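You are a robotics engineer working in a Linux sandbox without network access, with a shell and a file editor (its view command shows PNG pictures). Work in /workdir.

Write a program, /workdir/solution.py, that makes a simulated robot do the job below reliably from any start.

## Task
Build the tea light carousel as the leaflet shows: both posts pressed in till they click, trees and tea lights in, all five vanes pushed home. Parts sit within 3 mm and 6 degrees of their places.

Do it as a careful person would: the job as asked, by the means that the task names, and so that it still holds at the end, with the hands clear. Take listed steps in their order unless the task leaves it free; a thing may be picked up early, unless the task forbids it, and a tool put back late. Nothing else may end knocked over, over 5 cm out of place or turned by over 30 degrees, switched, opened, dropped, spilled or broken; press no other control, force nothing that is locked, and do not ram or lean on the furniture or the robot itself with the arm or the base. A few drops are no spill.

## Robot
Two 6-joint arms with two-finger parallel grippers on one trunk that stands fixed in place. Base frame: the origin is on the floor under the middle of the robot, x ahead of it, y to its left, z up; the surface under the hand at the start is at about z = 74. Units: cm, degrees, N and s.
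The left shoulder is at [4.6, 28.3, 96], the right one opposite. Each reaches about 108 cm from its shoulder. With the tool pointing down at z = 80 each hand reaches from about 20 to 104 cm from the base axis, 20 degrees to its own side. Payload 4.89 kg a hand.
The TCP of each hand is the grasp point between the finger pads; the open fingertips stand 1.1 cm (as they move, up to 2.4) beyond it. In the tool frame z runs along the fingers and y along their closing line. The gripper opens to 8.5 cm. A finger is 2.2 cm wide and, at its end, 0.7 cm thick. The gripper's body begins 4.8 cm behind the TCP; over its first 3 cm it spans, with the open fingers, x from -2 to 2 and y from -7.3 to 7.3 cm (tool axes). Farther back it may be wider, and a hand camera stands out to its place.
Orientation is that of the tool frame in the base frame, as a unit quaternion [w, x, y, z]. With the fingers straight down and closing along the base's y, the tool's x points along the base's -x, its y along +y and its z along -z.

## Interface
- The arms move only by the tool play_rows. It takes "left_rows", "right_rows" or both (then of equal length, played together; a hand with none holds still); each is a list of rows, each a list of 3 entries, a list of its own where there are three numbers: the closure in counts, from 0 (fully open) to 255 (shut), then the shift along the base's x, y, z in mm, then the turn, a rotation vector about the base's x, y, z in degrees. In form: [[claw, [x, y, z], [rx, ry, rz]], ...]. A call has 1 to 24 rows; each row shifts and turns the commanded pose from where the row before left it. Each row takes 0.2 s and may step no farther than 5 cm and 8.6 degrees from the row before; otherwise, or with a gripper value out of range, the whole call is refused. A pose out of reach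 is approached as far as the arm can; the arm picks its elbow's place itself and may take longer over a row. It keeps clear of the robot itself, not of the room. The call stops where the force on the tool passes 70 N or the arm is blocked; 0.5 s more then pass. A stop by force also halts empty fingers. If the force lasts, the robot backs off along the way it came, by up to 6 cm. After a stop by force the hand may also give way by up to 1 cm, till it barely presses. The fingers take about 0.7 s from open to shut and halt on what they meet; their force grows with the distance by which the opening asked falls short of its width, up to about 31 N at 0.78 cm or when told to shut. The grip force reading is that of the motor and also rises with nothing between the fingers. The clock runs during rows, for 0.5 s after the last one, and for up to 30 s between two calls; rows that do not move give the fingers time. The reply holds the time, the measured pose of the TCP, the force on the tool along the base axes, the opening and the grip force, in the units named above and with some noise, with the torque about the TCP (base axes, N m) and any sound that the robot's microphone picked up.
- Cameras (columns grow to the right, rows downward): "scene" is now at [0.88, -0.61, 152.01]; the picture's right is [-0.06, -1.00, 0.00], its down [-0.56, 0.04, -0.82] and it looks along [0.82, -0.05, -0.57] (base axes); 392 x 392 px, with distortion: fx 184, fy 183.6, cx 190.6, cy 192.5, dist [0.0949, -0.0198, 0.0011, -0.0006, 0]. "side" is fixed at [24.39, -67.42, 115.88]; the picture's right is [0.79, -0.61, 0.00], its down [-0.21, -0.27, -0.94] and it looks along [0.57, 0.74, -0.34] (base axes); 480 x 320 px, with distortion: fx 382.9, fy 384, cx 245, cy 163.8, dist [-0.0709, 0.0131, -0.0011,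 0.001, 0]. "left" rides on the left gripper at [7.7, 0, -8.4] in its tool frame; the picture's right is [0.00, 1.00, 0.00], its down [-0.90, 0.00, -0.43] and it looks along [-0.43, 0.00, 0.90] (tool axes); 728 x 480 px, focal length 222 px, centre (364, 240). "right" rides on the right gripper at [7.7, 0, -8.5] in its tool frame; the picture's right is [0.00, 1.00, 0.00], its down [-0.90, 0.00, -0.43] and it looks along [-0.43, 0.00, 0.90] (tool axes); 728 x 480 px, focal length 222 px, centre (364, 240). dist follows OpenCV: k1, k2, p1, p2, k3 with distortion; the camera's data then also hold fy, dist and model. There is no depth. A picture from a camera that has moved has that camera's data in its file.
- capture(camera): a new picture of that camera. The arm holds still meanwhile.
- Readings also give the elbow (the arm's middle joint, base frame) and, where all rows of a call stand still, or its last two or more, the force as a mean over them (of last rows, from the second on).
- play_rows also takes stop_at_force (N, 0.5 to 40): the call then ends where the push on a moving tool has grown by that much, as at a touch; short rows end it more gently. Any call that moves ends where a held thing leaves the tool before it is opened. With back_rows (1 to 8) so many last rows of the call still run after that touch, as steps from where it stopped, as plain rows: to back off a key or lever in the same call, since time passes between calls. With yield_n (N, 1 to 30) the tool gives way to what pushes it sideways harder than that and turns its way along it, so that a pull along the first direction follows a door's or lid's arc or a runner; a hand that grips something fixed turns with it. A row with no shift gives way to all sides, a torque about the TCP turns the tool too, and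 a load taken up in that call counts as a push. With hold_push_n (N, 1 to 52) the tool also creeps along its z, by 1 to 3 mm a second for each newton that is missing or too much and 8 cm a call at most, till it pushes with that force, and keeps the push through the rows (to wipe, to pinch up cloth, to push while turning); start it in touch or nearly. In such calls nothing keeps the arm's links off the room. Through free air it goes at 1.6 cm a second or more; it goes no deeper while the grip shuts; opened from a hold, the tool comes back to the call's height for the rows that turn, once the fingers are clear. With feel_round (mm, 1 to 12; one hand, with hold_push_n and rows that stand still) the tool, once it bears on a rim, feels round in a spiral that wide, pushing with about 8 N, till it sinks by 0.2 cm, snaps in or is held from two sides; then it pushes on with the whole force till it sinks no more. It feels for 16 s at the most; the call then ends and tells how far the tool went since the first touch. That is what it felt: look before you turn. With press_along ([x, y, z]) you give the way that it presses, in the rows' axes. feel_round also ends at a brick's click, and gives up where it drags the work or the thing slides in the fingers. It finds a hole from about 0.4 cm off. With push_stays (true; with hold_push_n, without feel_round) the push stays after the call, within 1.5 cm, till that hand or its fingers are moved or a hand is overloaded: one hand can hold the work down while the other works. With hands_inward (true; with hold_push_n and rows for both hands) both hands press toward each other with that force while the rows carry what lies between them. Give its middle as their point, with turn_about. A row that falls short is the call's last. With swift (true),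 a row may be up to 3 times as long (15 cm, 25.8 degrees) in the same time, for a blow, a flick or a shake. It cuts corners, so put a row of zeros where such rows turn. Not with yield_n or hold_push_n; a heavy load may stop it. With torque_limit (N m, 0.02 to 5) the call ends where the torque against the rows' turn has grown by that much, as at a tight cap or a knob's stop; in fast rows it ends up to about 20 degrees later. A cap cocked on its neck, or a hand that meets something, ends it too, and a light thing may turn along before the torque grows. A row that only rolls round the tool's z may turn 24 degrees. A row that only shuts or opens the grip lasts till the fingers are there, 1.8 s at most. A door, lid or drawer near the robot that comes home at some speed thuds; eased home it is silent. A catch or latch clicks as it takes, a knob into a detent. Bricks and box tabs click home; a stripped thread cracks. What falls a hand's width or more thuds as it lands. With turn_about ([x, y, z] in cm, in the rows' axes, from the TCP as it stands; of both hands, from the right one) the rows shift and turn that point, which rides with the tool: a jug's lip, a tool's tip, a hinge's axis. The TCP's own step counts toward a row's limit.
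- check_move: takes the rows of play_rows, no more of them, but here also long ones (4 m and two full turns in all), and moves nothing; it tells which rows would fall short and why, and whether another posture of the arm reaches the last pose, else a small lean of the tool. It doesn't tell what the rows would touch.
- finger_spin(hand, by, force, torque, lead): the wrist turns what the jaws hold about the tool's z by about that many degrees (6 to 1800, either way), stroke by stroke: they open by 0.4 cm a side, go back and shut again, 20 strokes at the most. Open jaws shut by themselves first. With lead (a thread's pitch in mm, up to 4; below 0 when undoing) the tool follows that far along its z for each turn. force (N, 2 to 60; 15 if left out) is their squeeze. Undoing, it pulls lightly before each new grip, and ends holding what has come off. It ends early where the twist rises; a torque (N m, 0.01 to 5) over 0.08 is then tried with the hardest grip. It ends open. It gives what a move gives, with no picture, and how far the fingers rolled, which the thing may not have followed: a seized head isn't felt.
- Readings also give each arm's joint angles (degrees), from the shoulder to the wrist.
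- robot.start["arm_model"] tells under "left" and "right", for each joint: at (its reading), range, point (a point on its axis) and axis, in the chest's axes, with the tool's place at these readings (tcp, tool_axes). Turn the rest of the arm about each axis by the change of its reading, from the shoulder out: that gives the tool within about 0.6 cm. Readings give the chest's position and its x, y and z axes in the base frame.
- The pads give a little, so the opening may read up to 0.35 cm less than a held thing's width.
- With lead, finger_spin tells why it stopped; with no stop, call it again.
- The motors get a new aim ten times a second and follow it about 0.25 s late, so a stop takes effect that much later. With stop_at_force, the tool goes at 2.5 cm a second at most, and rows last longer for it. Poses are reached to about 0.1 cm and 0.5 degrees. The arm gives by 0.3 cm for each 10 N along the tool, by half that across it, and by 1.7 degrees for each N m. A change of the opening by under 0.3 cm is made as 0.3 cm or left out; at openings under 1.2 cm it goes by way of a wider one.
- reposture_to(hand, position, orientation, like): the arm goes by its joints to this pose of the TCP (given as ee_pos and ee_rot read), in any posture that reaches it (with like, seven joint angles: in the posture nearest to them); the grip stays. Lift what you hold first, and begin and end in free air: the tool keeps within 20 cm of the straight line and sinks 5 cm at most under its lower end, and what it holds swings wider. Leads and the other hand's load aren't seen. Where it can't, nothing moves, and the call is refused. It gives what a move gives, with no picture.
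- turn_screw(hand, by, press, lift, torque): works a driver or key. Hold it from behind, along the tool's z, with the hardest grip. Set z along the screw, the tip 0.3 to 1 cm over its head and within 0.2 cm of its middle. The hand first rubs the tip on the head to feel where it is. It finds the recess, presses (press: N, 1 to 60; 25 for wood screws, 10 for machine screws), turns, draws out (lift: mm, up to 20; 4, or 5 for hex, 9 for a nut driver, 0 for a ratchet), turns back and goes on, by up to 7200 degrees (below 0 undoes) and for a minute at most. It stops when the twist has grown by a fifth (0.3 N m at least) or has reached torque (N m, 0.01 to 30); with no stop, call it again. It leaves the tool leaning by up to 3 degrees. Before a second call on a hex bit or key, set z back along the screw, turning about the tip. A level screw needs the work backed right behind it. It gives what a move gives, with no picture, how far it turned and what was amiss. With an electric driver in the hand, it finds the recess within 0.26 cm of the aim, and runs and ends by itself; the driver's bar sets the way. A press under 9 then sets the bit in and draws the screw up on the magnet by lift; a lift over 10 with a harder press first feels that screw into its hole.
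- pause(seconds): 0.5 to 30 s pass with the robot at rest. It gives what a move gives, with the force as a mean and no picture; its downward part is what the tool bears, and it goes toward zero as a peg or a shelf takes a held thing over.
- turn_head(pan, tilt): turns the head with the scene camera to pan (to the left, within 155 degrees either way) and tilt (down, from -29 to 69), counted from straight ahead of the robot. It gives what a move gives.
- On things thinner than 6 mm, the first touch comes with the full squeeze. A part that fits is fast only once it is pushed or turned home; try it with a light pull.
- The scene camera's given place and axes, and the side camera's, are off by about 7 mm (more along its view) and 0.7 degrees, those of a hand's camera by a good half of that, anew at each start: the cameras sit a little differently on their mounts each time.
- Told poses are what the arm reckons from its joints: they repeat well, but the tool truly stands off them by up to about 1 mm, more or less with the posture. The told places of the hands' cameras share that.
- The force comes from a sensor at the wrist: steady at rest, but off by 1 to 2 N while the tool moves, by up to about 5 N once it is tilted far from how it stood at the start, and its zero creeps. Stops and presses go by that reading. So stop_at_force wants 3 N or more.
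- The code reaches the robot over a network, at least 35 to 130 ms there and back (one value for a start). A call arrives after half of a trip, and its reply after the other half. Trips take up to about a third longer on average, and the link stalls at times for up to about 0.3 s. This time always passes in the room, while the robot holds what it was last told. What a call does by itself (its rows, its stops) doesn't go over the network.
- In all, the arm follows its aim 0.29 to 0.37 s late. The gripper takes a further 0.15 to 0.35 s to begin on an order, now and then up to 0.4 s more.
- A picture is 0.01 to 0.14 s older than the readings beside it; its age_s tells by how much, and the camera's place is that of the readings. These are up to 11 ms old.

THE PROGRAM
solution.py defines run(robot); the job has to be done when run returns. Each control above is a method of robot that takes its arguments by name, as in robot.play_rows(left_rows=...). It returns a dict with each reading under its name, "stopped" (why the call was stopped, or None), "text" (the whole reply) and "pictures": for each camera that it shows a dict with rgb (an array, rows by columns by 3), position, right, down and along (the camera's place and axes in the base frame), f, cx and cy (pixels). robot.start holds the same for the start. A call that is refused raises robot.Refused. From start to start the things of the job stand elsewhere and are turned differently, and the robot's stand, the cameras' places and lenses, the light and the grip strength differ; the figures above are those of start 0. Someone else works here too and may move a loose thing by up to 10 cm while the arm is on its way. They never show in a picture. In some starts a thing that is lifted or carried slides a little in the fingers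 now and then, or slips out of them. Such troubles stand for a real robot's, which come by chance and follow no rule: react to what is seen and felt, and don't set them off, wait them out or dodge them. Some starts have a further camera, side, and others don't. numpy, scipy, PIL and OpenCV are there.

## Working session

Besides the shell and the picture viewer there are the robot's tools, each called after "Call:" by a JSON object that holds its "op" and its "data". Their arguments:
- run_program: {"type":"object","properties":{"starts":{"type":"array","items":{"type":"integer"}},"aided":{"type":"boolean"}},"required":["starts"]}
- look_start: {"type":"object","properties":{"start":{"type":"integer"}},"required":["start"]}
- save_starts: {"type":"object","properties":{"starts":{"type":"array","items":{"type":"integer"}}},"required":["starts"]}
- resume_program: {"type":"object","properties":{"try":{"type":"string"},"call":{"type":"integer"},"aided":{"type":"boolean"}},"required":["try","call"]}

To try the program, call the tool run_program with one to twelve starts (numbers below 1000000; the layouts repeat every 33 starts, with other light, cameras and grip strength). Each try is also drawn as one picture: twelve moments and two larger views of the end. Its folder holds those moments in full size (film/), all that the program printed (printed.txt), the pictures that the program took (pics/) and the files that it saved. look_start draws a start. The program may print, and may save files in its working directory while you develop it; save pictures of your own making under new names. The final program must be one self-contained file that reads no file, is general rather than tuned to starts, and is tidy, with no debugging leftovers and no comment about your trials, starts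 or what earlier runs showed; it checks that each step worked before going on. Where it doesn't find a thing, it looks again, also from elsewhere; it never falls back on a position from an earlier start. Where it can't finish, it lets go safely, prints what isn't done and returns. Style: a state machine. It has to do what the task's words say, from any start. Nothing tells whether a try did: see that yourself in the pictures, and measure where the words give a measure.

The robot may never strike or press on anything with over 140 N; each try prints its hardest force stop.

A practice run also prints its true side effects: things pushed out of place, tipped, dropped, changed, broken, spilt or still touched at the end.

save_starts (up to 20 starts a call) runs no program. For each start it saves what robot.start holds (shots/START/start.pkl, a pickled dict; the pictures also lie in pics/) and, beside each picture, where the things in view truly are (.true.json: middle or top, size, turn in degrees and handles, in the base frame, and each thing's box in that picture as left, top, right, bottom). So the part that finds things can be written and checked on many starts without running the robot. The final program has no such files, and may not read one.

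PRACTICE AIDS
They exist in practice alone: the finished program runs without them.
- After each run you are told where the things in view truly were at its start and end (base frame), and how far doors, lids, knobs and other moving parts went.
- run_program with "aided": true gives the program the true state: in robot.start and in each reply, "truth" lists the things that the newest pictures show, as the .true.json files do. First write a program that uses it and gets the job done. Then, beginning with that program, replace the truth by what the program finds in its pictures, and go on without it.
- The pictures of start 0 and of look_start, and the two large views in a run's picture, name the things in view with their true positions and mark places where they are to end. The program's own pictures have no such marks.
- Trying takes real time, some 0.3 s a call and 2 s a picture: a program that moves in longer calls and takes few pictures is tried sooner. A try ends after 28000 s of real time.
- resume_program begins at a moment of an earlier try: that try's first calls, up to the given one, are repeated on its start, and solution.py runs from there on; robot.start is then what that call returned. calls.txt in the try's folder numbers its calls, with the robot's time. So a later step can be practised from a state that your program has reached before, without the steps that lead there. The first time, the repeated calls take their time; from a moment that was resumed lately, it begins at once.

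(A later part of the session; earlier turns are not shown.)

```bash
cd /workdir/src && cat c_view.py d_find.py
```

```text
# --------------------------------------------------------------------------- pictures and fitting

MOUNT = frame(turn([0, -25.5, 0]) @ turn([0, 0, 90]), (7.68, -0.01, -8.39))
MAT_COLOUR = np.log([90.0, 120.0, 165.0])


def log_colours(rgb):
    return np.log(cv2.GaussianBlur(rgb.astype(np.float32), (0, 0), 0.7) + 6)


def bluish(logs):
    return (logs[..., 2] - logs[..., 0] > 0.3) & (logs[..., 2] - logs[..., 1] > 0.08)


class Eye:
    """What is known about one hand's camera: its pose in the tool frame and its colour cast."""

    def __init__(self):
        self.mount = MOUNT.copy()
        self.cast = np.zeros(3)

    def balance(self, views):
        """Takes the colour cast from the blue mat."""
        logs = np.concatenate([log_colours(view.rgb)[::3, ::3] for view in views])
        mat = logs[bluish(logs) & (logs[..., 2] > 4.3)]
        if len(mat) > 500:
            self.cast = np.median(mat, 0) - MAT_COLOUR


class View:
    """One picture of a hand camera."""

    def __init__(self, picture, eye, width):
        axes = np.column_stack([picture[axis] for axis in ("right", "down", "along")])
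        camera = frame(Rotation.from_matrix(axes).as_matrix(), picture["position"])
        self.eye, self.tool, self.width = eye, camera @ inverse(MOUNT), width
        self.f, self.centre = picture["f"], np.array([picture["cx"], picture["cy"]]) - 0.5
        self.rgb = picture["rgb"].astype(np.float32)

    @cached_property
    def paints(self):
        """Each pixel's colour class."""
        red, green, blue = np.moveaxis(log_colours(self.rgb) - self.eye.cast, -1, 0)
        a, b = red - green, blue - green
        rules = {BLUE: (b - a > 0.36) & (b > 0.14),
                 GREEN: (a < -0.17) & (b < -0.04),
                 RED: (a > 0.22) & (b > -0.35 * a),
                 YELLOW: (b < -0.3) & (b < -0.12 - 2.3 * a),
                 BROWN: (a > 0.11 - 0.5 * b) & (a > 0.13),
                 WOOD: (b - a < -0.055) & (green > 4.1),
                 WHITE: green > 4.9}
        paints = np.select(list(rules.values()), list(rules), DULL).astype(np.uint8)
        rows, columns = np.mgrid[0:paints.shape[0]:4, 0:paints.shape[1]:4] + 1.5
        far = self.pose[:3, 3] + 30 * self.rays(np.column_stack([columns.ravel(), rows.ravel()]))
        hidden = ~self.shows(far).reshape(rows.shape)
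        paints[np.kron(hidden, np.ones((4, 4), bool))[:paints.shape[0], :paints.shape[1]]] = UNSEEN
        return paints

    def overlook_rim(self, board):
        """Keeps the board's wooden rim from passing for a part."""
        rows, columns = np.nonzero(self.paints == WOOD)
        spots = carry(inverse(board.pose), self.at_height(np.column_stack([columns, rows]), board.pose[2, 3]))
        rim = np.abs(np.max(np.abs(spots[:, :2]) - MAT_HALF, 1) - 0.75) < 1.3
        self.paints[rows[rim], columns[rim]] = DULL

    @property
    def pose(self):
        return self.tool @ self.eye.mount

    def project(self, points):
        local = carry(inverse(self.pose), points)
        return self.centre + self.f * local[..., :2] / np.maximum(local[..., 2:], 1e-3)

    def rays(self, pixels):
        flat = (np.asarray(pixels, float) - self.centre) / self.f
        return unit(np.concatenate([flat, np.ones_like(flat[..., :1])], -1) @ self.pose[:3, :3].T)

    def at_height(self, pixels, z):
        rays, origin = self.rays(pixels), self.pose[:3, 3]
        return origin + rays * ((z - origin[2]) / np.minimum(rays[..., 2:], -1e-3))

    def frames(self, pixels, border=3):
        size = np.array(self.rgb.shape[1::-1])
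        return np.all((pixels >= border) & (pixels < size - border), -1)

    def shows(self, points):
        """Which points lie in the picture and are not behind the fingers."""
        hidden = behind_gripper(self.eye.mount[:3, 3], carry(inverse(self.tool), points), self.width)
        return self.frames(self.project(points)) & ~hidden

    def colours(self, pixels):
        pixels = pixels.astype(np.float32)
        return cv2.remap(self.rgb, pixels[..., 0], pixels[..., 1], cv2.INTER_CUBIC, borderMode=cv2.BORDER_REPLICATE)


class Match:
    """The picture's edges that lie across the edges of a posed shape."""

    def __init__(self, shape, pose, view, span, others=()):
        self.view = view
        points, tangents, outward, kinds = shape.seen_from(carry(inverse(pose), view.pose[:3, 3]))
        world = carry(pose, points)
        pixels = view.project(world)
        along = view.project(carry(pose, points + 0.01 * tangents)) - pixels
        keep = view.shows(world) & (np.linalg.norm(along, axis=1) > 0.02)
        for other in others:
            keep[keep] = ~other.hides(view.pose[:3, 3], world[keep])
        self.points, self.kinds, pixels, along = points[keep], kinds[keep], pixels[keep], unit(along[keep])
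        self.count = len(pixels)
        if not self.count:
            return
        across = along[:, ::-1] * [1, -1]
        out = view.project(carry(pose, self.points + 0.01 * outward[keep])) - pixels
        self.across = across * np.where(np.sum(across * out, 1) < 0, -1, 1)[:, None]
        self.pixels = pixels
        offsets = np.arange(-round(2 * span) - 5, round(2 * span) + 6) * 0.5
        line = pixels[:, None] + offsets[None, :, None] * self.across[:, None]
        profile = np.maximum(sum(view.colours(line + s * along[:, None]) for s in (-0.8, 0.0, 0.8)) / 3, 0)
        slope = np.linalg.norm(ndimage.gaussian_filter1d(profile, 1.0, axis=1, order=1), axis=2)
        before, here, after = slope[:, 4:-6], slope[:, 5:-5], slope[:, 6:-4]
        peak = (here > before) & (here >= after)
        self.offsets = offsets[5:-5] + 0.25 * (before - after) / np.minimum(before - 2 * here + after, -1e-6) * peak
        inner, outer = (profile[:, :-10] + profile[:, 2:-8]) / 2, (profile[:, 8:-2] + profile[:, 10:]) / 2
        light_in, light_out = inner.sum(2) + 40, outer.sum(2) + 40
        tint = np.linalg.norm((inner + 13) / light_in[..., None] - (outer + 13) / light_out[..., None], axis=2)
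        step = np.log(light_out / light_in)
        kind = self.kinds[:, None]
        strength = np.where(kind == HOLE, 1.6 * np.maximum(-step, 0) + 2 * tint * (step < 0),
                            6 * tint + np.where(kind == CREASE, 1.2, 0.5) * np.abs(step))
        sharp = np.clip(here / (0.1 * np.linalg.norm(outer - inner, axis=2) + 1), 0, 1) ** 2
        self.strength = peak * sharp * np.tanh(strength) ** 2 * view.frames(line[:, 5:-5], 1)

    def residuals(self, pose, sigma):
        """For each sample: how far its likeliest edge lies, the weight of that, and the sample in camera axes."""
        world = carry(pose, self.points)
        gaps = self.offsets - np.sum((self.view.project(world) - self.pixels) * self.across, 1)[:, None]
        likely = self.strength * np.exp(-0.5 * (gaps / sigma) ** 2)
        best = likely.argmax(1)[:, None]
        weight = np.take_along_axis(likely, best, 1)[:, 0]
        local = carry(inverse(self.view.pose), world)
        slope = np.column_stack([self.across, -np.sum(self.across * local[:, :2], 1) / local[:, 2]])
        return np.take_along_axis(gaps, best, 1)[:, 0], weight / (weight + 0.08), local, slope * self.view.f / local[:, 2:]


class Thing:
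    """A shape at a pose."""

    def __init__(self, kind, pose):
        self.kind, self.pose, self.shape = kind, pose, SHAPES[kind]
        low = (self.shape.blocks[:, :3] - self.shape.blocks[:, 3:6] - self.shape.blocks[:, 6:] * [1, 1, 0]).min(0)
        high = (self.shape.blocks[:, :3] + self.shape.blocks[:, 3:6] + self.shape.blocks[:, 6:] * [1, 1, 0]).max(0)
        self.centre, self.half = (low + high) / 2, (high - low) / 2

    @property
    def middle(self):
        return carry(self.pose, self.centre)

    @property
    def tilt(self):
        return angle_between(self.pose[:3, 2], UP)

    def clearance(self, points, radii=0.0, cap=4.0):
        """Distance of balls from this thing, up to cap."""
        local = carry(inverse(self.pose), points)
        radii = np.broadcast_to(radii, local.shape[:-1])
        near = (np.abs(local - self.centre) - self.half).max(-1) < cap + radii
        gaps = np.full(near.shape, cap)
        gaps[near] = np.minimum(self.shape.distance(local[near]) - radii[near], cap)
        return gaps

    def hides(self, eye, points):
        """Which points this thing hides from eye."""
        sight = unit(eye - points)
        radius = np.linalg.norm(self.half)
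        depth = np.sum((self.middle - points) * sight, 1)
        hidden = (np.linalg.norm(self.middle - points - depth[:, None] * sight, axis=1) < radius) & (depth > -radius)
        steps = np.maximum(depth[hidden, None] + np.arange(-radius, radius, 0.2), 0.15)
        rays = points[hidden, None] + steps[..., None] * sight[hidden, None]
        hidden[hidden] = (self.clearance(rays, cap=0.2) < 0.02).any(1)
        return hidden


class Group:
    """Things that are fitted as one shape; their poses are given in the group's frame."""

    def __init__(self, members):
        self.members = members

    def seen_from(self, eye):
        found = []
        for thing in self.members:
            points, tangents, outward, kinds = thing.shape.seen_from(carry(inverse(thing.pose), eye))
            points, R = carry(thing.pose, points), thing.pose[:3, :3]
            keep = np.ones(len(points), bool)
            for other in self.members:
                if other is not thing:
                    keep[keep] = ~other.hides(eye, points[keep])
            found.append((points[keep], tangents[keep] @ R.T, outward[keep] @ R.T, kinds[keep]))
        return [np.concatenate(column) for column in zip(*found)]


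FINE = (2.0, 1.3, 0.9, 0.7)
WIDE = (6.0, 4.0, 3.0) + FINE
PIXEL_NOISE = 1.5


def nudged(pose, step):
    """The pose shifted by step[:3] and turned about its origin by step[3:]."""
    return frame(turn(step[3:6]) @ pose[:3, :3], pose[:3, 3] + step[:3])


def leeway(shift, tilt, spin=None, axes=None):
    """How far a pose may be off, in cm and degrees along the given axes, as an information matrix."""
    sigmas = np.concatenate([np.broadcast_to(shift, 3), np.broadcast_to(tilt, 2), [np.max(tilt) if spin is None else spin]])
    both = np.kron(np.eye(2), np.eye(3) if axes is None else axes[:3, :3])
    return both @ np.diag(sigmas ** -2.0) @ both.T


def equations(match, pose, sigma):
    """Weighted pixel gaps, and their slopes by the pose and by the camera's mount."""
    gaps, weights, local, slope = match.residuals(pose, sigma)
    root = np.sqrt(weights) / max(PIXEL_NOISE, sigma)
    world = slope @ match.view.pose[:3, :3].T
    by_pose = np.hstack([world, np.radians(np.cross(match.points @ pose[:3, :3].T, world))])
    by_mount = -np.hstack([slope, np.radians(np.cross(local, slope))])
    return gaps * root, by_pose * root[:, None], by_mount * root[:, None]


def fit(shape, guess, views, prior, sigmas=FINE, others=()):
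    """The pose near guess at which the shape's edges best meet those in the views, and the share that does."""
    pose = guess
    for sigma in sigmas:
        matches = [m for m in (Match(shape, pose, view, 2.5 * sigma + 1, others) for view in views) if m.count]
        if not matches:
            return pose, 0.0
        for _ in range(3):
            off = np.concatenate([guess[:3, 3] - pose[:3, 3], turn_of(guess[:3, :3] @ pose[:3, :3].T)])
            normal, pull = prior.copy(), prior @ off
            for match in matches:
                gaps, slopes, _ = equations(match, pose, sigma)
                normal += slopes.T @ slopes
                pull += slopes.T @ gaps
            pose = nudged(pose, np.linalg.solve(normal, pull))
    weights = np.concatenate([match.residuals(pose, 0.7)[1] for match in matches])
    return pose, float(weights.sum() / max(len(weights), 25))


def fit_mount(eye, things, views):
    """Finds the camera's mount, together with the poses of level things, from views with different turns."""
    first, guesses = eye.mount.copy(), [thing.pose for thing in things]
    size = 6 * (len(things) + 1)
    for sigma in (7.0, 5.0, 4.0, 3.0, 2.0, 1.5, 1.0, 0.8):
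        matches = [(i, Match(thing.shape, thing.pose, view, 2.5 * sigma + 1)) for i, thing in enumerate(things) for view in views]
        for _ in range(3):
            normal, pull = np.zeros((size, size)), np.zeros(size)
            back = inverse(eye.mount) @ first
            offs = [np.concatenate([back[:3, 3], turn_of(back[:3, :3])])]
            offs += [np.concatenate([g[:3, 3] - t.pose[:3, 3], turn_of(g[:3, :3] @ t.pose[:3, :3].T)]) for g, t in zip(guesses, things)]
            for k, off in enumerate(offs):
                prior = leeway(1.0, 0.03, 3.0) if k else leeway(0.6, 0.6)
                normal[6 * k:6 * k + 6, 6 * k:6 * k + 6] = prior
                pull[6 * k:6 * k + 6] = prior @ off
            for i, match in matches:
                if match.count:
                    gaps, by_pose, by_mount = equations(match, things[i].pose, sigma)
                    slopes = np.zeros((len(gaps), size))
                    slopes[:, :6], slopes[:, 6 * i + 6:6 * i + 12] = by_mount, by_pose
                    normal += slopes.T @ slopes
                    pull += slopes.T @ gaps
            step = np.linalg.solve(normal, pull).reshape(-1, 6)
            eye.mount = eye.mount @ frame(turn(step[0, 3:]), step[0, :3])
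            for thing, change in zip(things, step[1:]):
                thing.pose = nudged(thing.pose, change)
    return min(np.mean(match.residuals(things[0].pose, 0.7)[1]) if match.count else 0.0 for i, match in matches if i == 0)



# --------------------------------------------------------------------------- finding things

def circle(radius, z, count, at=(0.0, 0.0)):
    phi = np.linspace(0, 2 * np.pi, count, endpoint=False)
    return [(at[0] + radius * np.cos(a), at[1] + radius * np.sin(a), z) for a in phi]


def lattice(xs, ys, zs):
    return [(x, y, z) for x in xs for y in ys for z in zs]


def leanings(tilts, step):
    """Turns that lean an upright thing by each tilt toward all sides, about step degrees apart."""
    return [turn([0, 0, yaw]) @ turn([0, tilt, 0]) for tilt in tilts
            for yaw in np.linspace(0, 360, max(1, round(360 / step * np.sin(np.radians(tilt)))), endpoint=False)]


def attitudes(yaws, pitches, rolls):
    return [turn([0, 0, yaw]) @ turn([0, pitch, 0]) @ turn([roll, 0, 0]) for yaw in yaws for pitch in pitches for roll in rolls]


class Pattern:
    """How a part shows in colour: groups of points on it and beside it, and the ways in which it may lie."""

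    def __init__(self, anchor, turns, on, beside):
        self.anchor, self.turns, self.key = np.array(anchor, float), np.array(turns), on[0][0]
        groups = [(c, p, 1 / len(on)) for c, p in on] + [(c, p, -0.8 / len(beside)) for c, p in beside]
        self.points = np.vstack([points for _, points, _ in groups])
        self.colours = np.concatenate([[colour] * len(points) for colour, points, _ in groups])
        self.weights = np.concatenate([[share / len(points)] * len(points) for _, points, share in groups])
        self.coloured = self.points[self.weights > 0]


PATTERNS = {
    "base": Pattern((0, 0, 0.6), attitudes(range(0, 180, 4), [0], [0]),
                    [(YELLOW, circle(0.5, 0.6, 4) + circle(1.5, 0.2, 8, (CUP_SPAN, 0)) + circle(1.5, 0.2, 8, (-CUP_SPAN, 0))),
                     (WOOD, circle(3.0, 0, 8) + circle(2.8, 0, 8, (0, 5.5)) + circle(2.8, 0, 8, (0, -5.5)))],
                    [(WOOD, circle(10.0, 0, 20)), (YELLOW, circle(2.7, 0.2, 8, (CUP_SPAN, 0)) + circle(2.7, 0.2, 8, (-CUP_SPAN, 0)))]),
    "turntable": Pattern((2.0, 0, 0.6), attitudes(range(0, 360, 90), [-12, 0, 12], [-12, 0, 12]),
                         [(WHITE, circle(2.0, 0.6, 6) + circle(3.7, 0.6, 14))],
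                         [(WHITE, circle(4.8, 0.6, 16) + circle(0.6, 2.0, 4))]),
    "tree": Pattern((0, 0, 2.0), leanings([0, 20, 40, 60, 80, 98], 12),
                    [(GREEN, circle(0.7, 1.1, 6) + circle(0.4, 2.2, 4) + lattice([0], [0], [1.0, 3.0, 3.6, 4.2]))],
                    [(GREEN, circle(1.6, 1.2, 6) + circle(1.3, 2.9, 6) + circle(0.9, 4.3, 6) + circle(0.7, 0.1, 6))]),
    "light": Pattern((0, 0, 1.5), leanings([0, 14, 28], 14),
                     [(YELLOW, circle(0.7, 1.5, 4) + circle(1.4, 1.5, 10))], [(YELLOW, circle(2.3, 1.5, 12))]),
    "post": Pattern((0, 0, 6.7), leanings([0, 6, 14, 25, 40, 55, 65, 73, 81, 89], 7),
                    [(RED, lattice([0], [0], np.linspace(1.6, 11.8, 12)))],
                    [(RED, [p for z in (3, 6.7, 10.4) for p in circle(1.3, z, 4)] + lattice([0], [0], [0.2, 0.7, 12.7, 13.2]))]),
    "spindle": Pattern((0, 0, 7.5), leanings([0, 5, 11, 20, 35, 50, 62, 70, 77, 84, 90], 6),
                       [(WOOD, lattice([0], [0], np.linspace(0.6, 14.6, 12)))],
                       [(WOOD, [p for z in (2.5, 7.5, 12.5) for p in circle(1.1, z, 4)] + lattice([0], [0], [-0.9, -0.5, 15.5, 15.9]))]),
    "bridge": Pattern((3.6, 0, 0.7), attitudes(range(0, 180, 5), [-14, -7, 0, 7, 14], [-22, 0, 22]),
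                      [(WOOD, lattice([-8.2, -5.5, -3.5, -1.5, 1.5, 3.5, 5.5, 8.2], [-0.85, 0.85], [0.7]))],
                      [(WOOD, lattice([-7, -3.5, 0, 3.5, 7], [-1.9, 1.9], [0.9]) + lattice([-9.3, 9.3], [-0.8, 0, 0.8], [0.9]))]),
    "hub": Pattern((0, 0, 1.7), leanings([0, 14, 28], 14),
                   [(WOOD, circle(1.0, 1.7, 4) + circle(2.1, 1.7, 10))],
                   [(WOOD, circle(3.2, 1.8, 14) + circle(2.1, 3.0, 6))]),
    "vane": Pattern((7.4, 0, 0), attitudes(range(0, 360, 10), [-30, -15, 0, 15, 30], [-30, 0, 30]),
                    [(RED, lattice([7.0, 7.8], [-1.3, 0, 1.3], [0])),
                     (WOOD, lattice([4.5, 6.0], [-1.3, 1.3], [0]) + lattice([2.2], [-0.8, 0.8], [0]) + [(0.6, 0, 0)])],
                    [(RED, lattice([6.0, 8.8], [-1.2, 1.2], [0]) + lattice([7.4], [-2.4, 2.4], [0])),
                     (WOOD, lattice([3.0, 5.5], [-2.3, 2.3], [0]) + lattice([0.6], [-1.2, 1.2], [0]))]),
}


class Votes:
    """For each cell of a box of space: the share of the views within some distance that see each colour there."""

    STEP = 0.4

    def __init__(self, views, low, high, within):
        self.low = np.asarray(low, float)
        x, y, z = np.ix_(*(np.arange(a, b, self.STEP, dtype=np.float32) for a, b in zip(low, high)))
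        counts = np.zeros((UNSEEN, x.size, y.size, z.size), np.uint8)
        for view in views:
            u, v, w = ((row[0] * x + row[3]) + row[1] * y + row[2] * z for row in inverse(view.pose)[:3].astype(np.float32))
            near = (u * u + v * v + w * w < within ** 2) & (w > 1)
            scale = np.float32(view.f) / np.maximum(w, 1)
            u, v = (scale * a + np.float32(c) for a, c in zip((u, v), view.centre))
            paints = cv2.remap(view.paints, u.reshape(x.size, -1), v.reshape(x.size, -1), cv2.INTER_NEAREST, borderValue=UNSEEN)
            paints = np.where(near, paints.reshape(w.shape), UNSEEN)
            for colour in range(UNSEEN):
                counts[colour] += paints == colour
        self.seen = counts.sum(0, dtype=np.uint8)
        self.shares = counts / np.maximum(self.seen, 2).astype(np.float32)

    def places(self, cells):
        return self.low + self.STEP * np.stack(np.unravel_index(cells, self.seen.shape), -1)

    def level(self, z):
        """The shares of the layer of cells at height z."""
        return self.shares[..., int(round((z - self.low[2]) / self.STEP))]

    def search(self, kind):
        """Yields poses for the places that match the kind's pattern, the best first."""
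        pattern, shares = PATTERNS[kind], self.shares.ravel()
        strides = np.array(self.seen.strides) // self.seen.itemsize
        cells = np.flatnonzero(self.shares[pattern.key] > 0.55)
        best, which = np.zeros(len(cells)), np.zeros(len(cells), int)
        gate = np.flatnonzero(pattern.weights > 0)[[0, -1]]
        for index, R in enumerate(pattern.turns):
            offsets = np.round((pattern.points - pattern.anchor) @ R.T / self.STEP).astype(int) @ strides
            offsets += pattern.colours * self.seen.size
            hopeful = np.flatnonzero(shares.take(cells[:, None] + offsets[gate], mode="clip").sum(1) > 0.7)
            scores = shares.take(cells[hopeful, None] + offsets, mode="clip") @ pattern.weights
            better = scores > best[hopeful]
            best[hopeful[better]], which[hopeful[better]] = scores[better], index
        turns = pattern.turns[which]
        origins = self.places(cells) - turns @ pattern.anchor
        middles = origins + turns @ pattern.coloured.mean(0)
        while best.max(initial=0) > 0.25:
            i = best.argmax()
            yield frame(turns[i], origins[i])
            best[np.linalg.norm(middles - middles[i], axis=1) < 1.9] = 0


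LYING_TILT = {"tree": 99.0, "post": 90.0, "spindle": 90.0}
SLID = [frame(None, z * UP) for z in (0, -1, 1, -2, 2)]
LOOKALIKES = {"turntable": [yawed(spin) for spin in range(0, 180, 20)], "hub": [yawed(spin) for spin in range(0, 72, 12)],
              "post": SLID + [frame(turn([180, 0, 0]), POST_LENGTH * UP)], "spindle": SLID}
RECOGNISED, CERTAIN = 0.45, 0.62


def likely_poses(kind, pose):
    """The pose itself, and those that the part's colours can be mistaken for."""
    middle, axis = PATTERNS[kind].coloured.mean(0), pose[:3, 2]
    tilt = angle_between(axis, UP)
    axes = [UP] if tilt > 4 else []
    if kind in LYING_TILT and tilt > 15:
        axes += [turn([0, 0, heading(axis) + side]) @ turn([0, LYING_TILT[kind], 0]) @ UP for side in (0, -25, 25, 180)]
    turns = [swing(axis, other) @ pose[:3, :3] for other in axes]
    return [pose] + [frame(R, carry(pose, middle) - R @ middle) for R in turns]


def best_fit(shape, guesses, views, prior, sigmas, others):
    return max((fit(shape, guess, views, prior, sigmas, others) for guess in guesses), key=lambda result: result[1])


def settle(kind, rough, views, others):
    """Fits a roughly known part to the views; gives its pose and the share of its edges that are seen there."""
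    pose, support = best_fit(SHAPES[kind], likely_poses(kind, rough), views, leeway(0.7, 12.0), WIDE, others)
    if kind in LOOKALIKES and support > 0.3:
        guesses = [pose @ change for change in LOOKALIKES[kind]]
        return best_fit(SHAPES[kind], guesses, views, leeway((0.1, 0.1, 0.5), 2.0, 10.0, pose), WIDE[2:], others)
    return pose, support
```

```bash
cd /workdir/src && cat e_room.py f_arm.py
```

```text
# --------------------------------------------------------------------------- the room

TABLE_HEIGHT = 74.0
SIDE_ROOM = 68.0           # the arms stay within this distance of the board's middle, sideways
FAR = 4.0                  # gaps wider than this are all alike


def disc(radius):
    size = 2 * round(radius / Votes.STEP) + 1
    return cv2.getStructuringElement(cv2.MORPH_ELLIPSE, (size, size))


def tidied(mask, close, clear):
    """The mask with its gaps filled and its specks removed, up to the given radii."""
    mask = cv2.morphologyEx(mask.astype(np.uint8), cv2.MORPH_CLOSE, disc(close))
    return cv2.morphologyEx(mask, cv2.MORPH_OPEN, disc(clear)) > 0


def nearest(views, spot):
    return sorted(views, key=lambda view: np.linalg.norm(view.pose[:3, 3] - spot))[:4]


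class Room:
    """Where the table, the board, the kit's parts and the clutter round them are."""

    def __init__(self):
        self.table, self.table_edge = TABLE_HEIGHT, 0.0
        self.board = None
        self.parts = []
        self.phantoms = []    # what a close look has shown to be no part
        self.clutter, self.clutter_corner = np.full((1, 1, 1), np.inf), np.zeros(3)

    @property
    def mat(self):
        return self.table + MAT_RISE

    def others(self, *parts):
        return [part for part in self.parts if part not in parts]

    def find_board(self, views):
        """Looks for a blue rectangle of the mat's size; tells whether there is one."""
        votes = Votes(views, (35, -90, self.mat), (125, 90, self.mat + 0.1), within=80.0)
        labels, count = ndimage.label(tidied(votes.level(self.mat)[BLUE] > 0.45, 1.2, 0.8))
        for label in range(1, count + 1):
            corners = cv2.boxPoints(cv2.minAreaRect(np.argwhere(labels == label).astype(np.float32))) * Votes.STEP
            short, long = sorted((corners[1] - corners[0], corners[2] - corners[1]), key=np.linalg.norm)
            if np.all(np.abs(np.linalg.norm([short, long], axis=1) - 2 * MAT_HALF) < 4.0):
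                self.board = Thing("board", yawed(wrap(heading(long) - 90, 180), votes.low + [*corners.mean(0), 0]))
                return True
        return False

    def votes_round_board(self, views, height, within):
        middle = self.board.pose[:3, 3]
        for view in views:
            view.overlook_rim(self.board)
        return Votes(views, middle - [28, 58, MAT_RISE], middle + [32, 58, height], within)

    def map_clutter(self, views):
        """Notes the table's near edge, the racks on the board and the bulky things beside it."""
        votes = self.votes_round_board(views, 3.0, 75.0)
        shape = votes.seen.shape
        ground = votes.places(np.arange(votes.seen.size).reshape(shape)[..., 0])
        local = carry(inverse(self.board.pose), ground)[..., :2]
        on_board = np.all(np.abs(local) < MAT_HALF + BOARD_RIM, -1)
        before = (np.abs(local[..., 1]) < MAT_HALF[1]) & (local[..., 0] < 0) & ~on_board
        bare = votes.level(self.table)[DULL] > 0.6
        rows = np.flatnonzero(before.sum(1) > 50)
        rows = rows[(bare & before).sum(1)[rows] > 0.45 * before.sum(1)[rows]]
        self.table_edge = min(ground[rows, 0, 0].min(initial=np.inf), ground[on_board, 0].min()) - 0.5
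        racks = tidied(votes.level(self.mat + RACK_RISE - 0.3)[BROWN] > 0.45, 1.2, 0.8) & on_board
        plain = np.maximum(*(votes.level(z)[[BLUE, DULL]].sum(0) for z in (self.table + 0.4, self.table + 2.4)))
        beside = ~on_board & (ground[..., 0] > self.table_edge + 8) & (votes.seen[..., 2] >= 3)
        heaps = tidied((plain < 0.25) & beside, 1.2, 2.8)
        heaps = ndimage.distance_transform_edt(ndimage.binary_fill_holes(heaps)) * Votes.STEP
        tops = np.where(heaps > 0, self.table + 2 + 2.5 * heaps, np.where(racks, self.mat + RACK_RISE, 0))
        solid = votes.low[2] + Votes.STEP * np.arange(80) < tops[..., None]
        self.clutter = ndimage.distance_transform_edt(~solid, Votes.STEP).astype(np.float32) - Votes.STEP / 2
        self.clutter_corner = votes.low

    def clutter_distance(self, points):
        cells = np.moveaxis((points - self.clutter_corner) / Votes.STEP, -1, 0)
        return ndimage.map_coordinates(self.clutter, cells, order=1, mode="constant", cval=99.0)

    def gaps(self, points, radii, skip=()):
        """How far sets of balls with centres (..., n, 3) stay from each obstacle, as an array (obstacle, ...)."""
        ahead, above = self.table_edge - points[..., 0], points[..., 2] - self.table
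        table = np.hypot(np.maximum(ahead, 0), np.maximum(above, 0)) + np.minimum(np.maximum(ahead, above), 0)
        gaps = [table - radii, self.clutter_distance(points) - radii]
        if self.board:
            gaps.append(SIDE_ROOM - np.abs(points[..., 1] - self.board.pose[1, 3]) - radii)
            gaps += [thing.clearance(points, radii, FAR) for thing in [self.board] + self.others(*skip)]
        return np.minimum([gap.min(-1) for gap in gaps], FAR)

    def settle(self, part, views):
        """Fits a loose part to the views, and gives the share of its edges that are seen."""
        pose, support = settle(part.kind, part.pose, views, self.others(part))
        if part.kind == "spindle" and pose[2, 2] > 0.9 and pose[2, 3] < self.mat + 2.8:
            pose = shifted(pose, (self.mat - pose[2, 3]) * pose[:3, 2] / pose[2, 2])    # the rack hides its foot
        part.pose = pose
        return support

    def could_hold(self, part):
        """Whether a part can really be where it seems to be: at rest, and not in the place of something else."""
        balls = part.shape.balls
        centres = carry(part.pose, balls[:, :3])
        bottom = np.min(centres[:, 2] - balls[:, 3]) - self.table
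        local = carry(inverse(self.board.pose), centres)
        on_rim = (np.abs(np.max(np.abs(local[:, :2]) - MAT_HALF, 1) - BOARD_RIM / 2) < 1.0) & (local[:, 2] < 0.9)
        if not -1.0 < bottom < 5.5 or part.middle[0] < self.table_edge - 1 or on_rim.mean() > 0.8:
            return False
        if self.clutter_distance(part.middle[None])[0] < -0.15:
            return False
        if any(other.kind == part.kind and np.linalg.norm(other.middle - part.middle) < 2.5 for other in self.phantoms):
            return False
        return not any(np.mean(other.clearance(centres, balls[:, 3]) < -0.55) > 0.25
                       or np.linalg.norm(other.middle - part.middle) < 1.2 for other in self.parts)

    def identify(self, kind, count, votes, views):
        """Adds up to count parts of a kind, those that both colours and edges speak for, and gives them."""
        found, doubtful = [], []

        def accept(part):
            if len(found) < count and self.could_hold(part):
                found.append(part)
                self.parts.append(part)

        for pose in votes.search(kind):
            if len(found) == count or len(doubtful) > 14:
                break
            part = Thing(kind, pose)
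            if self.could_hold(part):
                middle = part.middle
                support = self.settle(part, nearest(views, middle)) * (np.linalg.norm(part.middle - middle) < 3.5)
                if support > CERTAIN:
                    accept(part)
                else:
                    doubtful.append((support, part))
        for support, part in sorted(doubtful, key=lambda candidate: -candidate[0]):
            if support > RECOGNISED:
                accept(part)
        return found


# --------------------------------------------------------------------------- the arm

FULL_WIDTH = 8.5
LINK_RADIUS = 5.2
ROUTE_GAP = 1.6            # wanted between the arm and anything else, away from a route's ends
ROUTE_HEIGHT = 8.0         # wanted between the TCP and the mat, away from a route's ends
PARK = np.array([44.0, 44.0, 104.0])


class Setback(Exception):
    """A step went wrong in a way that calls for a fresh look."""


class Dropped(Setback):
    """The part has left the fingers."""


class Arm:
    """One arm: its moves, its fingers and its camera."""

    def __init__(self, robot, hand, room):
        self.robot, self.hand, self.room = robot, hand, room
        self.side = 1 if hand == "left" else -1
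        self.kinematics = Kinematics(robot.start, hand)
        self.eye = Eye()
        self.reading = robot.start
        self.aim = self.pose
        self.claw = 0
        self.held = None
        self.in_hand = None
        self.clicked = False

    @property
    def pose(self):
        w, x, y, z = self.reading[self.hand + "_ee_rot"]
        return frame(Rotation.from_quat([x, y, z, w]).as_matrix(), self.reading[self.hand + "_ee_pos"])

    @property
    def width(self):
        return self.reading[self.hand + "_width"]

    @property
    def force(self):
        return np.array(self.reading.get(self.hand + "_mean force", self.reading[self.hand + "_force"]))

    def play(self, poses, still=0, touch=None):
        """Plays a row for each pose. Tells whether the tool got there without the touch that was looked out for."""
        poses = list(poses)
        poses += [poses[-1] if poses else self.aim] * still
        options = {"stop_at_force": touch} if touch else {}
        for first in range(0, len(poses), 24):
            chain = [self.aim] + poses[first:first + 24]
            rows = [[self.claw, (10 * (B[:3, 3] - A[:3, 3])).tolist(), turn_of(B[:3, :3] @ A[:3, :3].T).tolist()]
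                    for A, B in zip(chain, chain[1:])]
            self.reading = self.robot.play_rows(**{self.hand + "_rows": rows}, **options)
            self.aim = chain[-1]
            self.clicked |= any(row.startswith("heard") and ("snap" in row or "click" in row) for row in self.reading["text"].splitlines())
            stopped = self.reading["stopped"]
            if stopped or apart(self.aim, self.pose)[0] > 2.5:
                way = unit(chain[-1][:3, 3] - chain[0][:3, 3])
                self.aim = shifted(self.aim, way * (way @ (self.pose - self.aim)[:3, 3])) if touch else self.pose
            if self.held and ("left the tool" in (stopped or "") or self.width < HOLDS[self.held.kind].least):
                raise Dropped(f"the {self.held.kind} slipped out of the fingers")
            if stopped and not touch:
                raise Setback(stopped)
            if stopped:
                return False
        return True

    def arrive(self, poses, touch=None):
        """Like play, for poses that end in free air: it makes sure that the tool stands at the last one."""
        for _ in range(3):
            if not self.play(poses, still=2, touch=touch):
                return False
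            distance, angle = apart(poses[-1], self.pose)
            if distance < 0.14 and angle < 0.8:
                self.aim = blend(self.aim, self.pose, 0.3)
                break
            self.aim = self.pose
            poses = line(self.aim, poses[-1], 1.0)
        if distance > 0.5 or angle > 2.5:
            raise Setback("the arm did not get where it was sent")
        return True

    def slide(self, goal, step=1.0):
        self.arrive(line(self.aim, goal, step))

    def feel(self, goal, step, touch):
        """Moves straight toward goal; tells whether it got there without meeting anything."""
        return self.play(line(self.aim, goal, step), touch=touch)

    def probe(self, goal, step, resistance):
        """Like feel, but for a light resistance: the force is weighed at rest after each step."""
        way, rest = unit((goal - self.aim)[:3, 3]), self.force
        for pose in line(self.aim, goal, step):
            self.play([pose], still=2)
            if (rest - self.force) @ way > resistance:
                return False
        return True

    def relax(self):
        """Stops pushing on what the tool bears on."""
        self.play(line(self.aim, self.pose, 0.5))

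    def set_fingers(self, width):
        self.claw = int(np.clip(round((FULL_WIDTH - width) * 30), 0, 255))

    def grip(self, width):
        self.set_fingers(width)
        self.play([], still=2)

    def picture(self):
        return View(self.robot.capture(camera=self.hand)["pictures"][self.hand], self.eye, self.width)

    def judge(self, poses, width, skip=(), load=None):
        """For tool poses: the postures, the margin of reach, and the gap to each obstacle.

        load is a part's shape and its pose in the tool frame.
        """
        balls = gripper_balls(width)
        balls[:, 3] += np.where(balls[:, 2] < fingertip(width) - 3.5, 0.4, 0)
        if load:
            shape, in_hand = load
            balls = np.vstack([balls, np.column_stack([carry(in_hand, shape.balls[:, :3]), shape.balls[:, 3]])])
        q, reach = self.kinematics.solve(poses)
        joints = self.kinematics.place(q)[1]
        links = np.concatenate([joints, (joints[..., 1:, :] + joints[..., :-1, :]) / 2], -2)
        centres = np.concatenate([balls[:, :3] @ np.swapaxes(poses[..., :3, :3], -1, -2) + poses[..., None, :3, 3], links], -2)
        radii = np.concatenate([balls[:, 3], np.full(links.shape[-2], LINK_RADIUS)])
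        other_hand = np.linalg.norm(centres[..., :2] - PARK[:2] * [1, -self.side], axis=-1) - radii - 16
        return q, np.minimum(reach, other_hand.min(-1)), self.room.gaps(centres, radii, skip)

    def leg(self, A, B):
        """Poses from A to B with the TCP on the straight line and the wrist's joints turning evenly."""
        distance, angle = apart(A, B)
        (a, b), _ = self.kinematics.solve(np.array([A, B]))
        if angle < 20 and abs(a[5] - b[5]) < 120:
            return np.array(line(A, B, 1.0))
        shares = np.linspace(0, 1, 2 + int(max(distance, np.abs(b - a)[[0, 3, 4, 5]].sum() / 3.5)))[1:, None]
        poses = self.kinematics.place(a + shares * (b - a))[0]
        poses[:, :3, 3] = A[:3, 3] + shares * (B[:3, 3] - A[:3, 3])
        poses[-1] = B
        return poses

    def route(self, goal, width):
        """The shortest of some simple ways to goal that keeps clear of everything, as legs of poses with their gaps."""
        skip = (self.held,)
        load = self.held and (self.held.shape, self.in_hand)
        ends = np.array([self.aim, goal])
        _, end_reach, end_gaps = self.judge(ends, width, skip, load)
        end_gaps = np.minimum(0.7 * end_gaps, end_gaps - 0.1)
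        gates = []
        for end in ends:
            home = unit((self.kinematics.shoulder - end[:3, 3]) * [1, 1, 0])
            offsets = [rise * UP + back * home for rise, back in
                       ((0, 0), (2, 0), (4, 0), (8, 0), (14, 0), (21, 0), (4, 4), (9, 7), (16, 10), (23, 12), (1, 8), (4, 16), (0, 24))]
            gates.append([shifted(end, offset) for offset in offsets + [-6 * end[:3, 2], -12 * end[:3, 2]]])
        judged = {}

        def clear_leg(key, A, B):
            if key not in judged:
                poses = self.leg(A, B)
                _, reach, gaps = self.judge(poses, width, skip, load)
                away = np.linalg.norm(poses[:, None, :3, 3] - ends[:, :3, 3], axis=2)
                wanted = np.minimum((end_gaps[:, None] + 0.2 * away).min(2), ROUTE_GAP)
                lowest = np.minimum((ends[:, 2, 3] - 0.5 + 0.4 * away).min(1), self.room.mat + ROUTE_HEIGHT)
                good = np.all(gaps >= wanted) and np.all(poses[:, 2, 3] > lowest) and reach.min() > min(0.1, end_reach.min() - 0.1)
                judged[key] = (poses, gaps.min(0)) if good else None
            return judged[key]

        def length(pair):
            stops = np.array([ends[0], gates[0][pair[0]], gates[1][pair[1]], ends[1]])[:, :3, 3]
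            return np.linalg.norm(np.diff(stops, axis=0), axis=1).sum()

        for i, j in sorted(np.ndindex(len(gates[0]), len(gates[1])), key=length):
            legs = [((i, None), ends[0], gates[0][i])] * (i > 0) + [((None, j), gates[1][j], ends[1])] * (j > 0)
            legs.append(((i, j), gates[0][i], gates[1][j]))
            if all(clear_leg(*leg) for leg in legs):
                return [judged[key] for key in ((i, None), (i, j), (None, j)) if key in judged]
        return None

    def travel(self, goal):
        """Goes to goal by a clear route, slowly where it is close to something. Tells whether there is a route."""
        legs = self.route(goal, self.width if self.held else max(self.width, FULL_WIDTH - self.claw / 30))
        if not legs:
            return False
        rows, last = [], self.aim
        for poses, gaps in legs:
            steps = np.clip(1.3 * gaps, 1.0, 3.2 if self.held else 4.6)
            for pose, following, step in zip(poses, poses[1:], steps):
                distance, angle = apart(last, following)
                if distance > step or angle > 8.4:
                    rows += line(last, pose, 4.9, 8.5)
                    last = pose
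            rows += line(last, poses[-1], 4.9, 8.5) + [poses[-1]]
            last = poses[-1]
        self.arrive(rows[:-1])
        return True

    def park(self):
        goal = frame(tool_turn(0, 10), PARK * [1, self.side, 1])
        self.set_fingers(FULL_WIDTH)
        if apart(self.aim, goal)[0] > 1.0 and not self.travel(goal):
            raise Setback(f"the {self.hand} arm has no clear way back")

    def picture_from(self, poses):
        """A list with a picture from the first of these tool poses that can be reached, or an empty one."""
        _, reach, gaps = self.judge(np.array(poses), FULL_WIDTH)
        for pose in np.array(poses)[(reach > 0.5) & (gaps.min(0) > 2.2)]:
            if self.travel(pose):
                return [self.picture()]
        return []

    def look(self, spots, distance, count=2, skip=(), slant=38.0, rolling=False):
        """Pictures of some spots from about that distance and slant, each from another side."""
        middle = spots.mean(0)
        ahead = heading(middle - self.kinematics.shoulder)
        turns = np.array([tool_turn(ahead + yaw, pitch, roll) for yaw in range(-75, 76, 25)
                          for pitch in range(0, 61, 15) for roll in (0, -75, 75, -150, 150)])
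        ranges = np.repeat(distance * np.array([1.0, 1.25, 1.6]), len(turns))
        turns = np.tile(turns, (3, 1, 1))
        sights = turns @ turn([0, -11, 0])[:, 2]
        eyes = middle - ranges[:, None] * sights
        poses = np.array([frame(R, eye - R @ MOUNT[:3, 3]) for R, eye in zip(turns, eyes)])
        q, reach, gaps = self.judge(poses, FULL_WIDTH)
        lines = spots[:, None, None] + np.arange(1.0, 12.0, 0.8)[:, None] * unit(eyes - spots[:, None])[:, :, None]
        hidden = np.mean(self.room.gaps(lines, 0.0, skip).min(0) < 0.25, 0)
        cost = 3 * (ranges / distance - 1) + 5 * hidden + np.abs(np.degrees(np.arccos(-sights[:, 2])) - slant) / 30
        cost[(reach < 0.8) | (gaps.min(0) < 2.2)] = np.inf
        self.set_fingers(FULL_WIDTH)
        views = []
        for _ in range(count + 6):
            best = np.argmin(cost + np.abs(q - self.kinematics.solve(self.aim)[0]).sum(1) / 300)
            if len(views) == count or np.isinf(cost[best]):
                break
            if self.travel(poses[best]):
                if self.width < FULL_WIDTH - 0.3:
                    self.grip(FULL_WIDTH)
                views.append(self.picture())
                cost += 3 * np.exp(-np.degrees(np.arccos(np.clip(sights @ sights[best], -1, 1))) / 30)
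                cost += 4 * rolling * np.exp(-np.abs(q[:, 5] - q[best, 5]) / 50)
            cost[best] = np.inf
        return views
```

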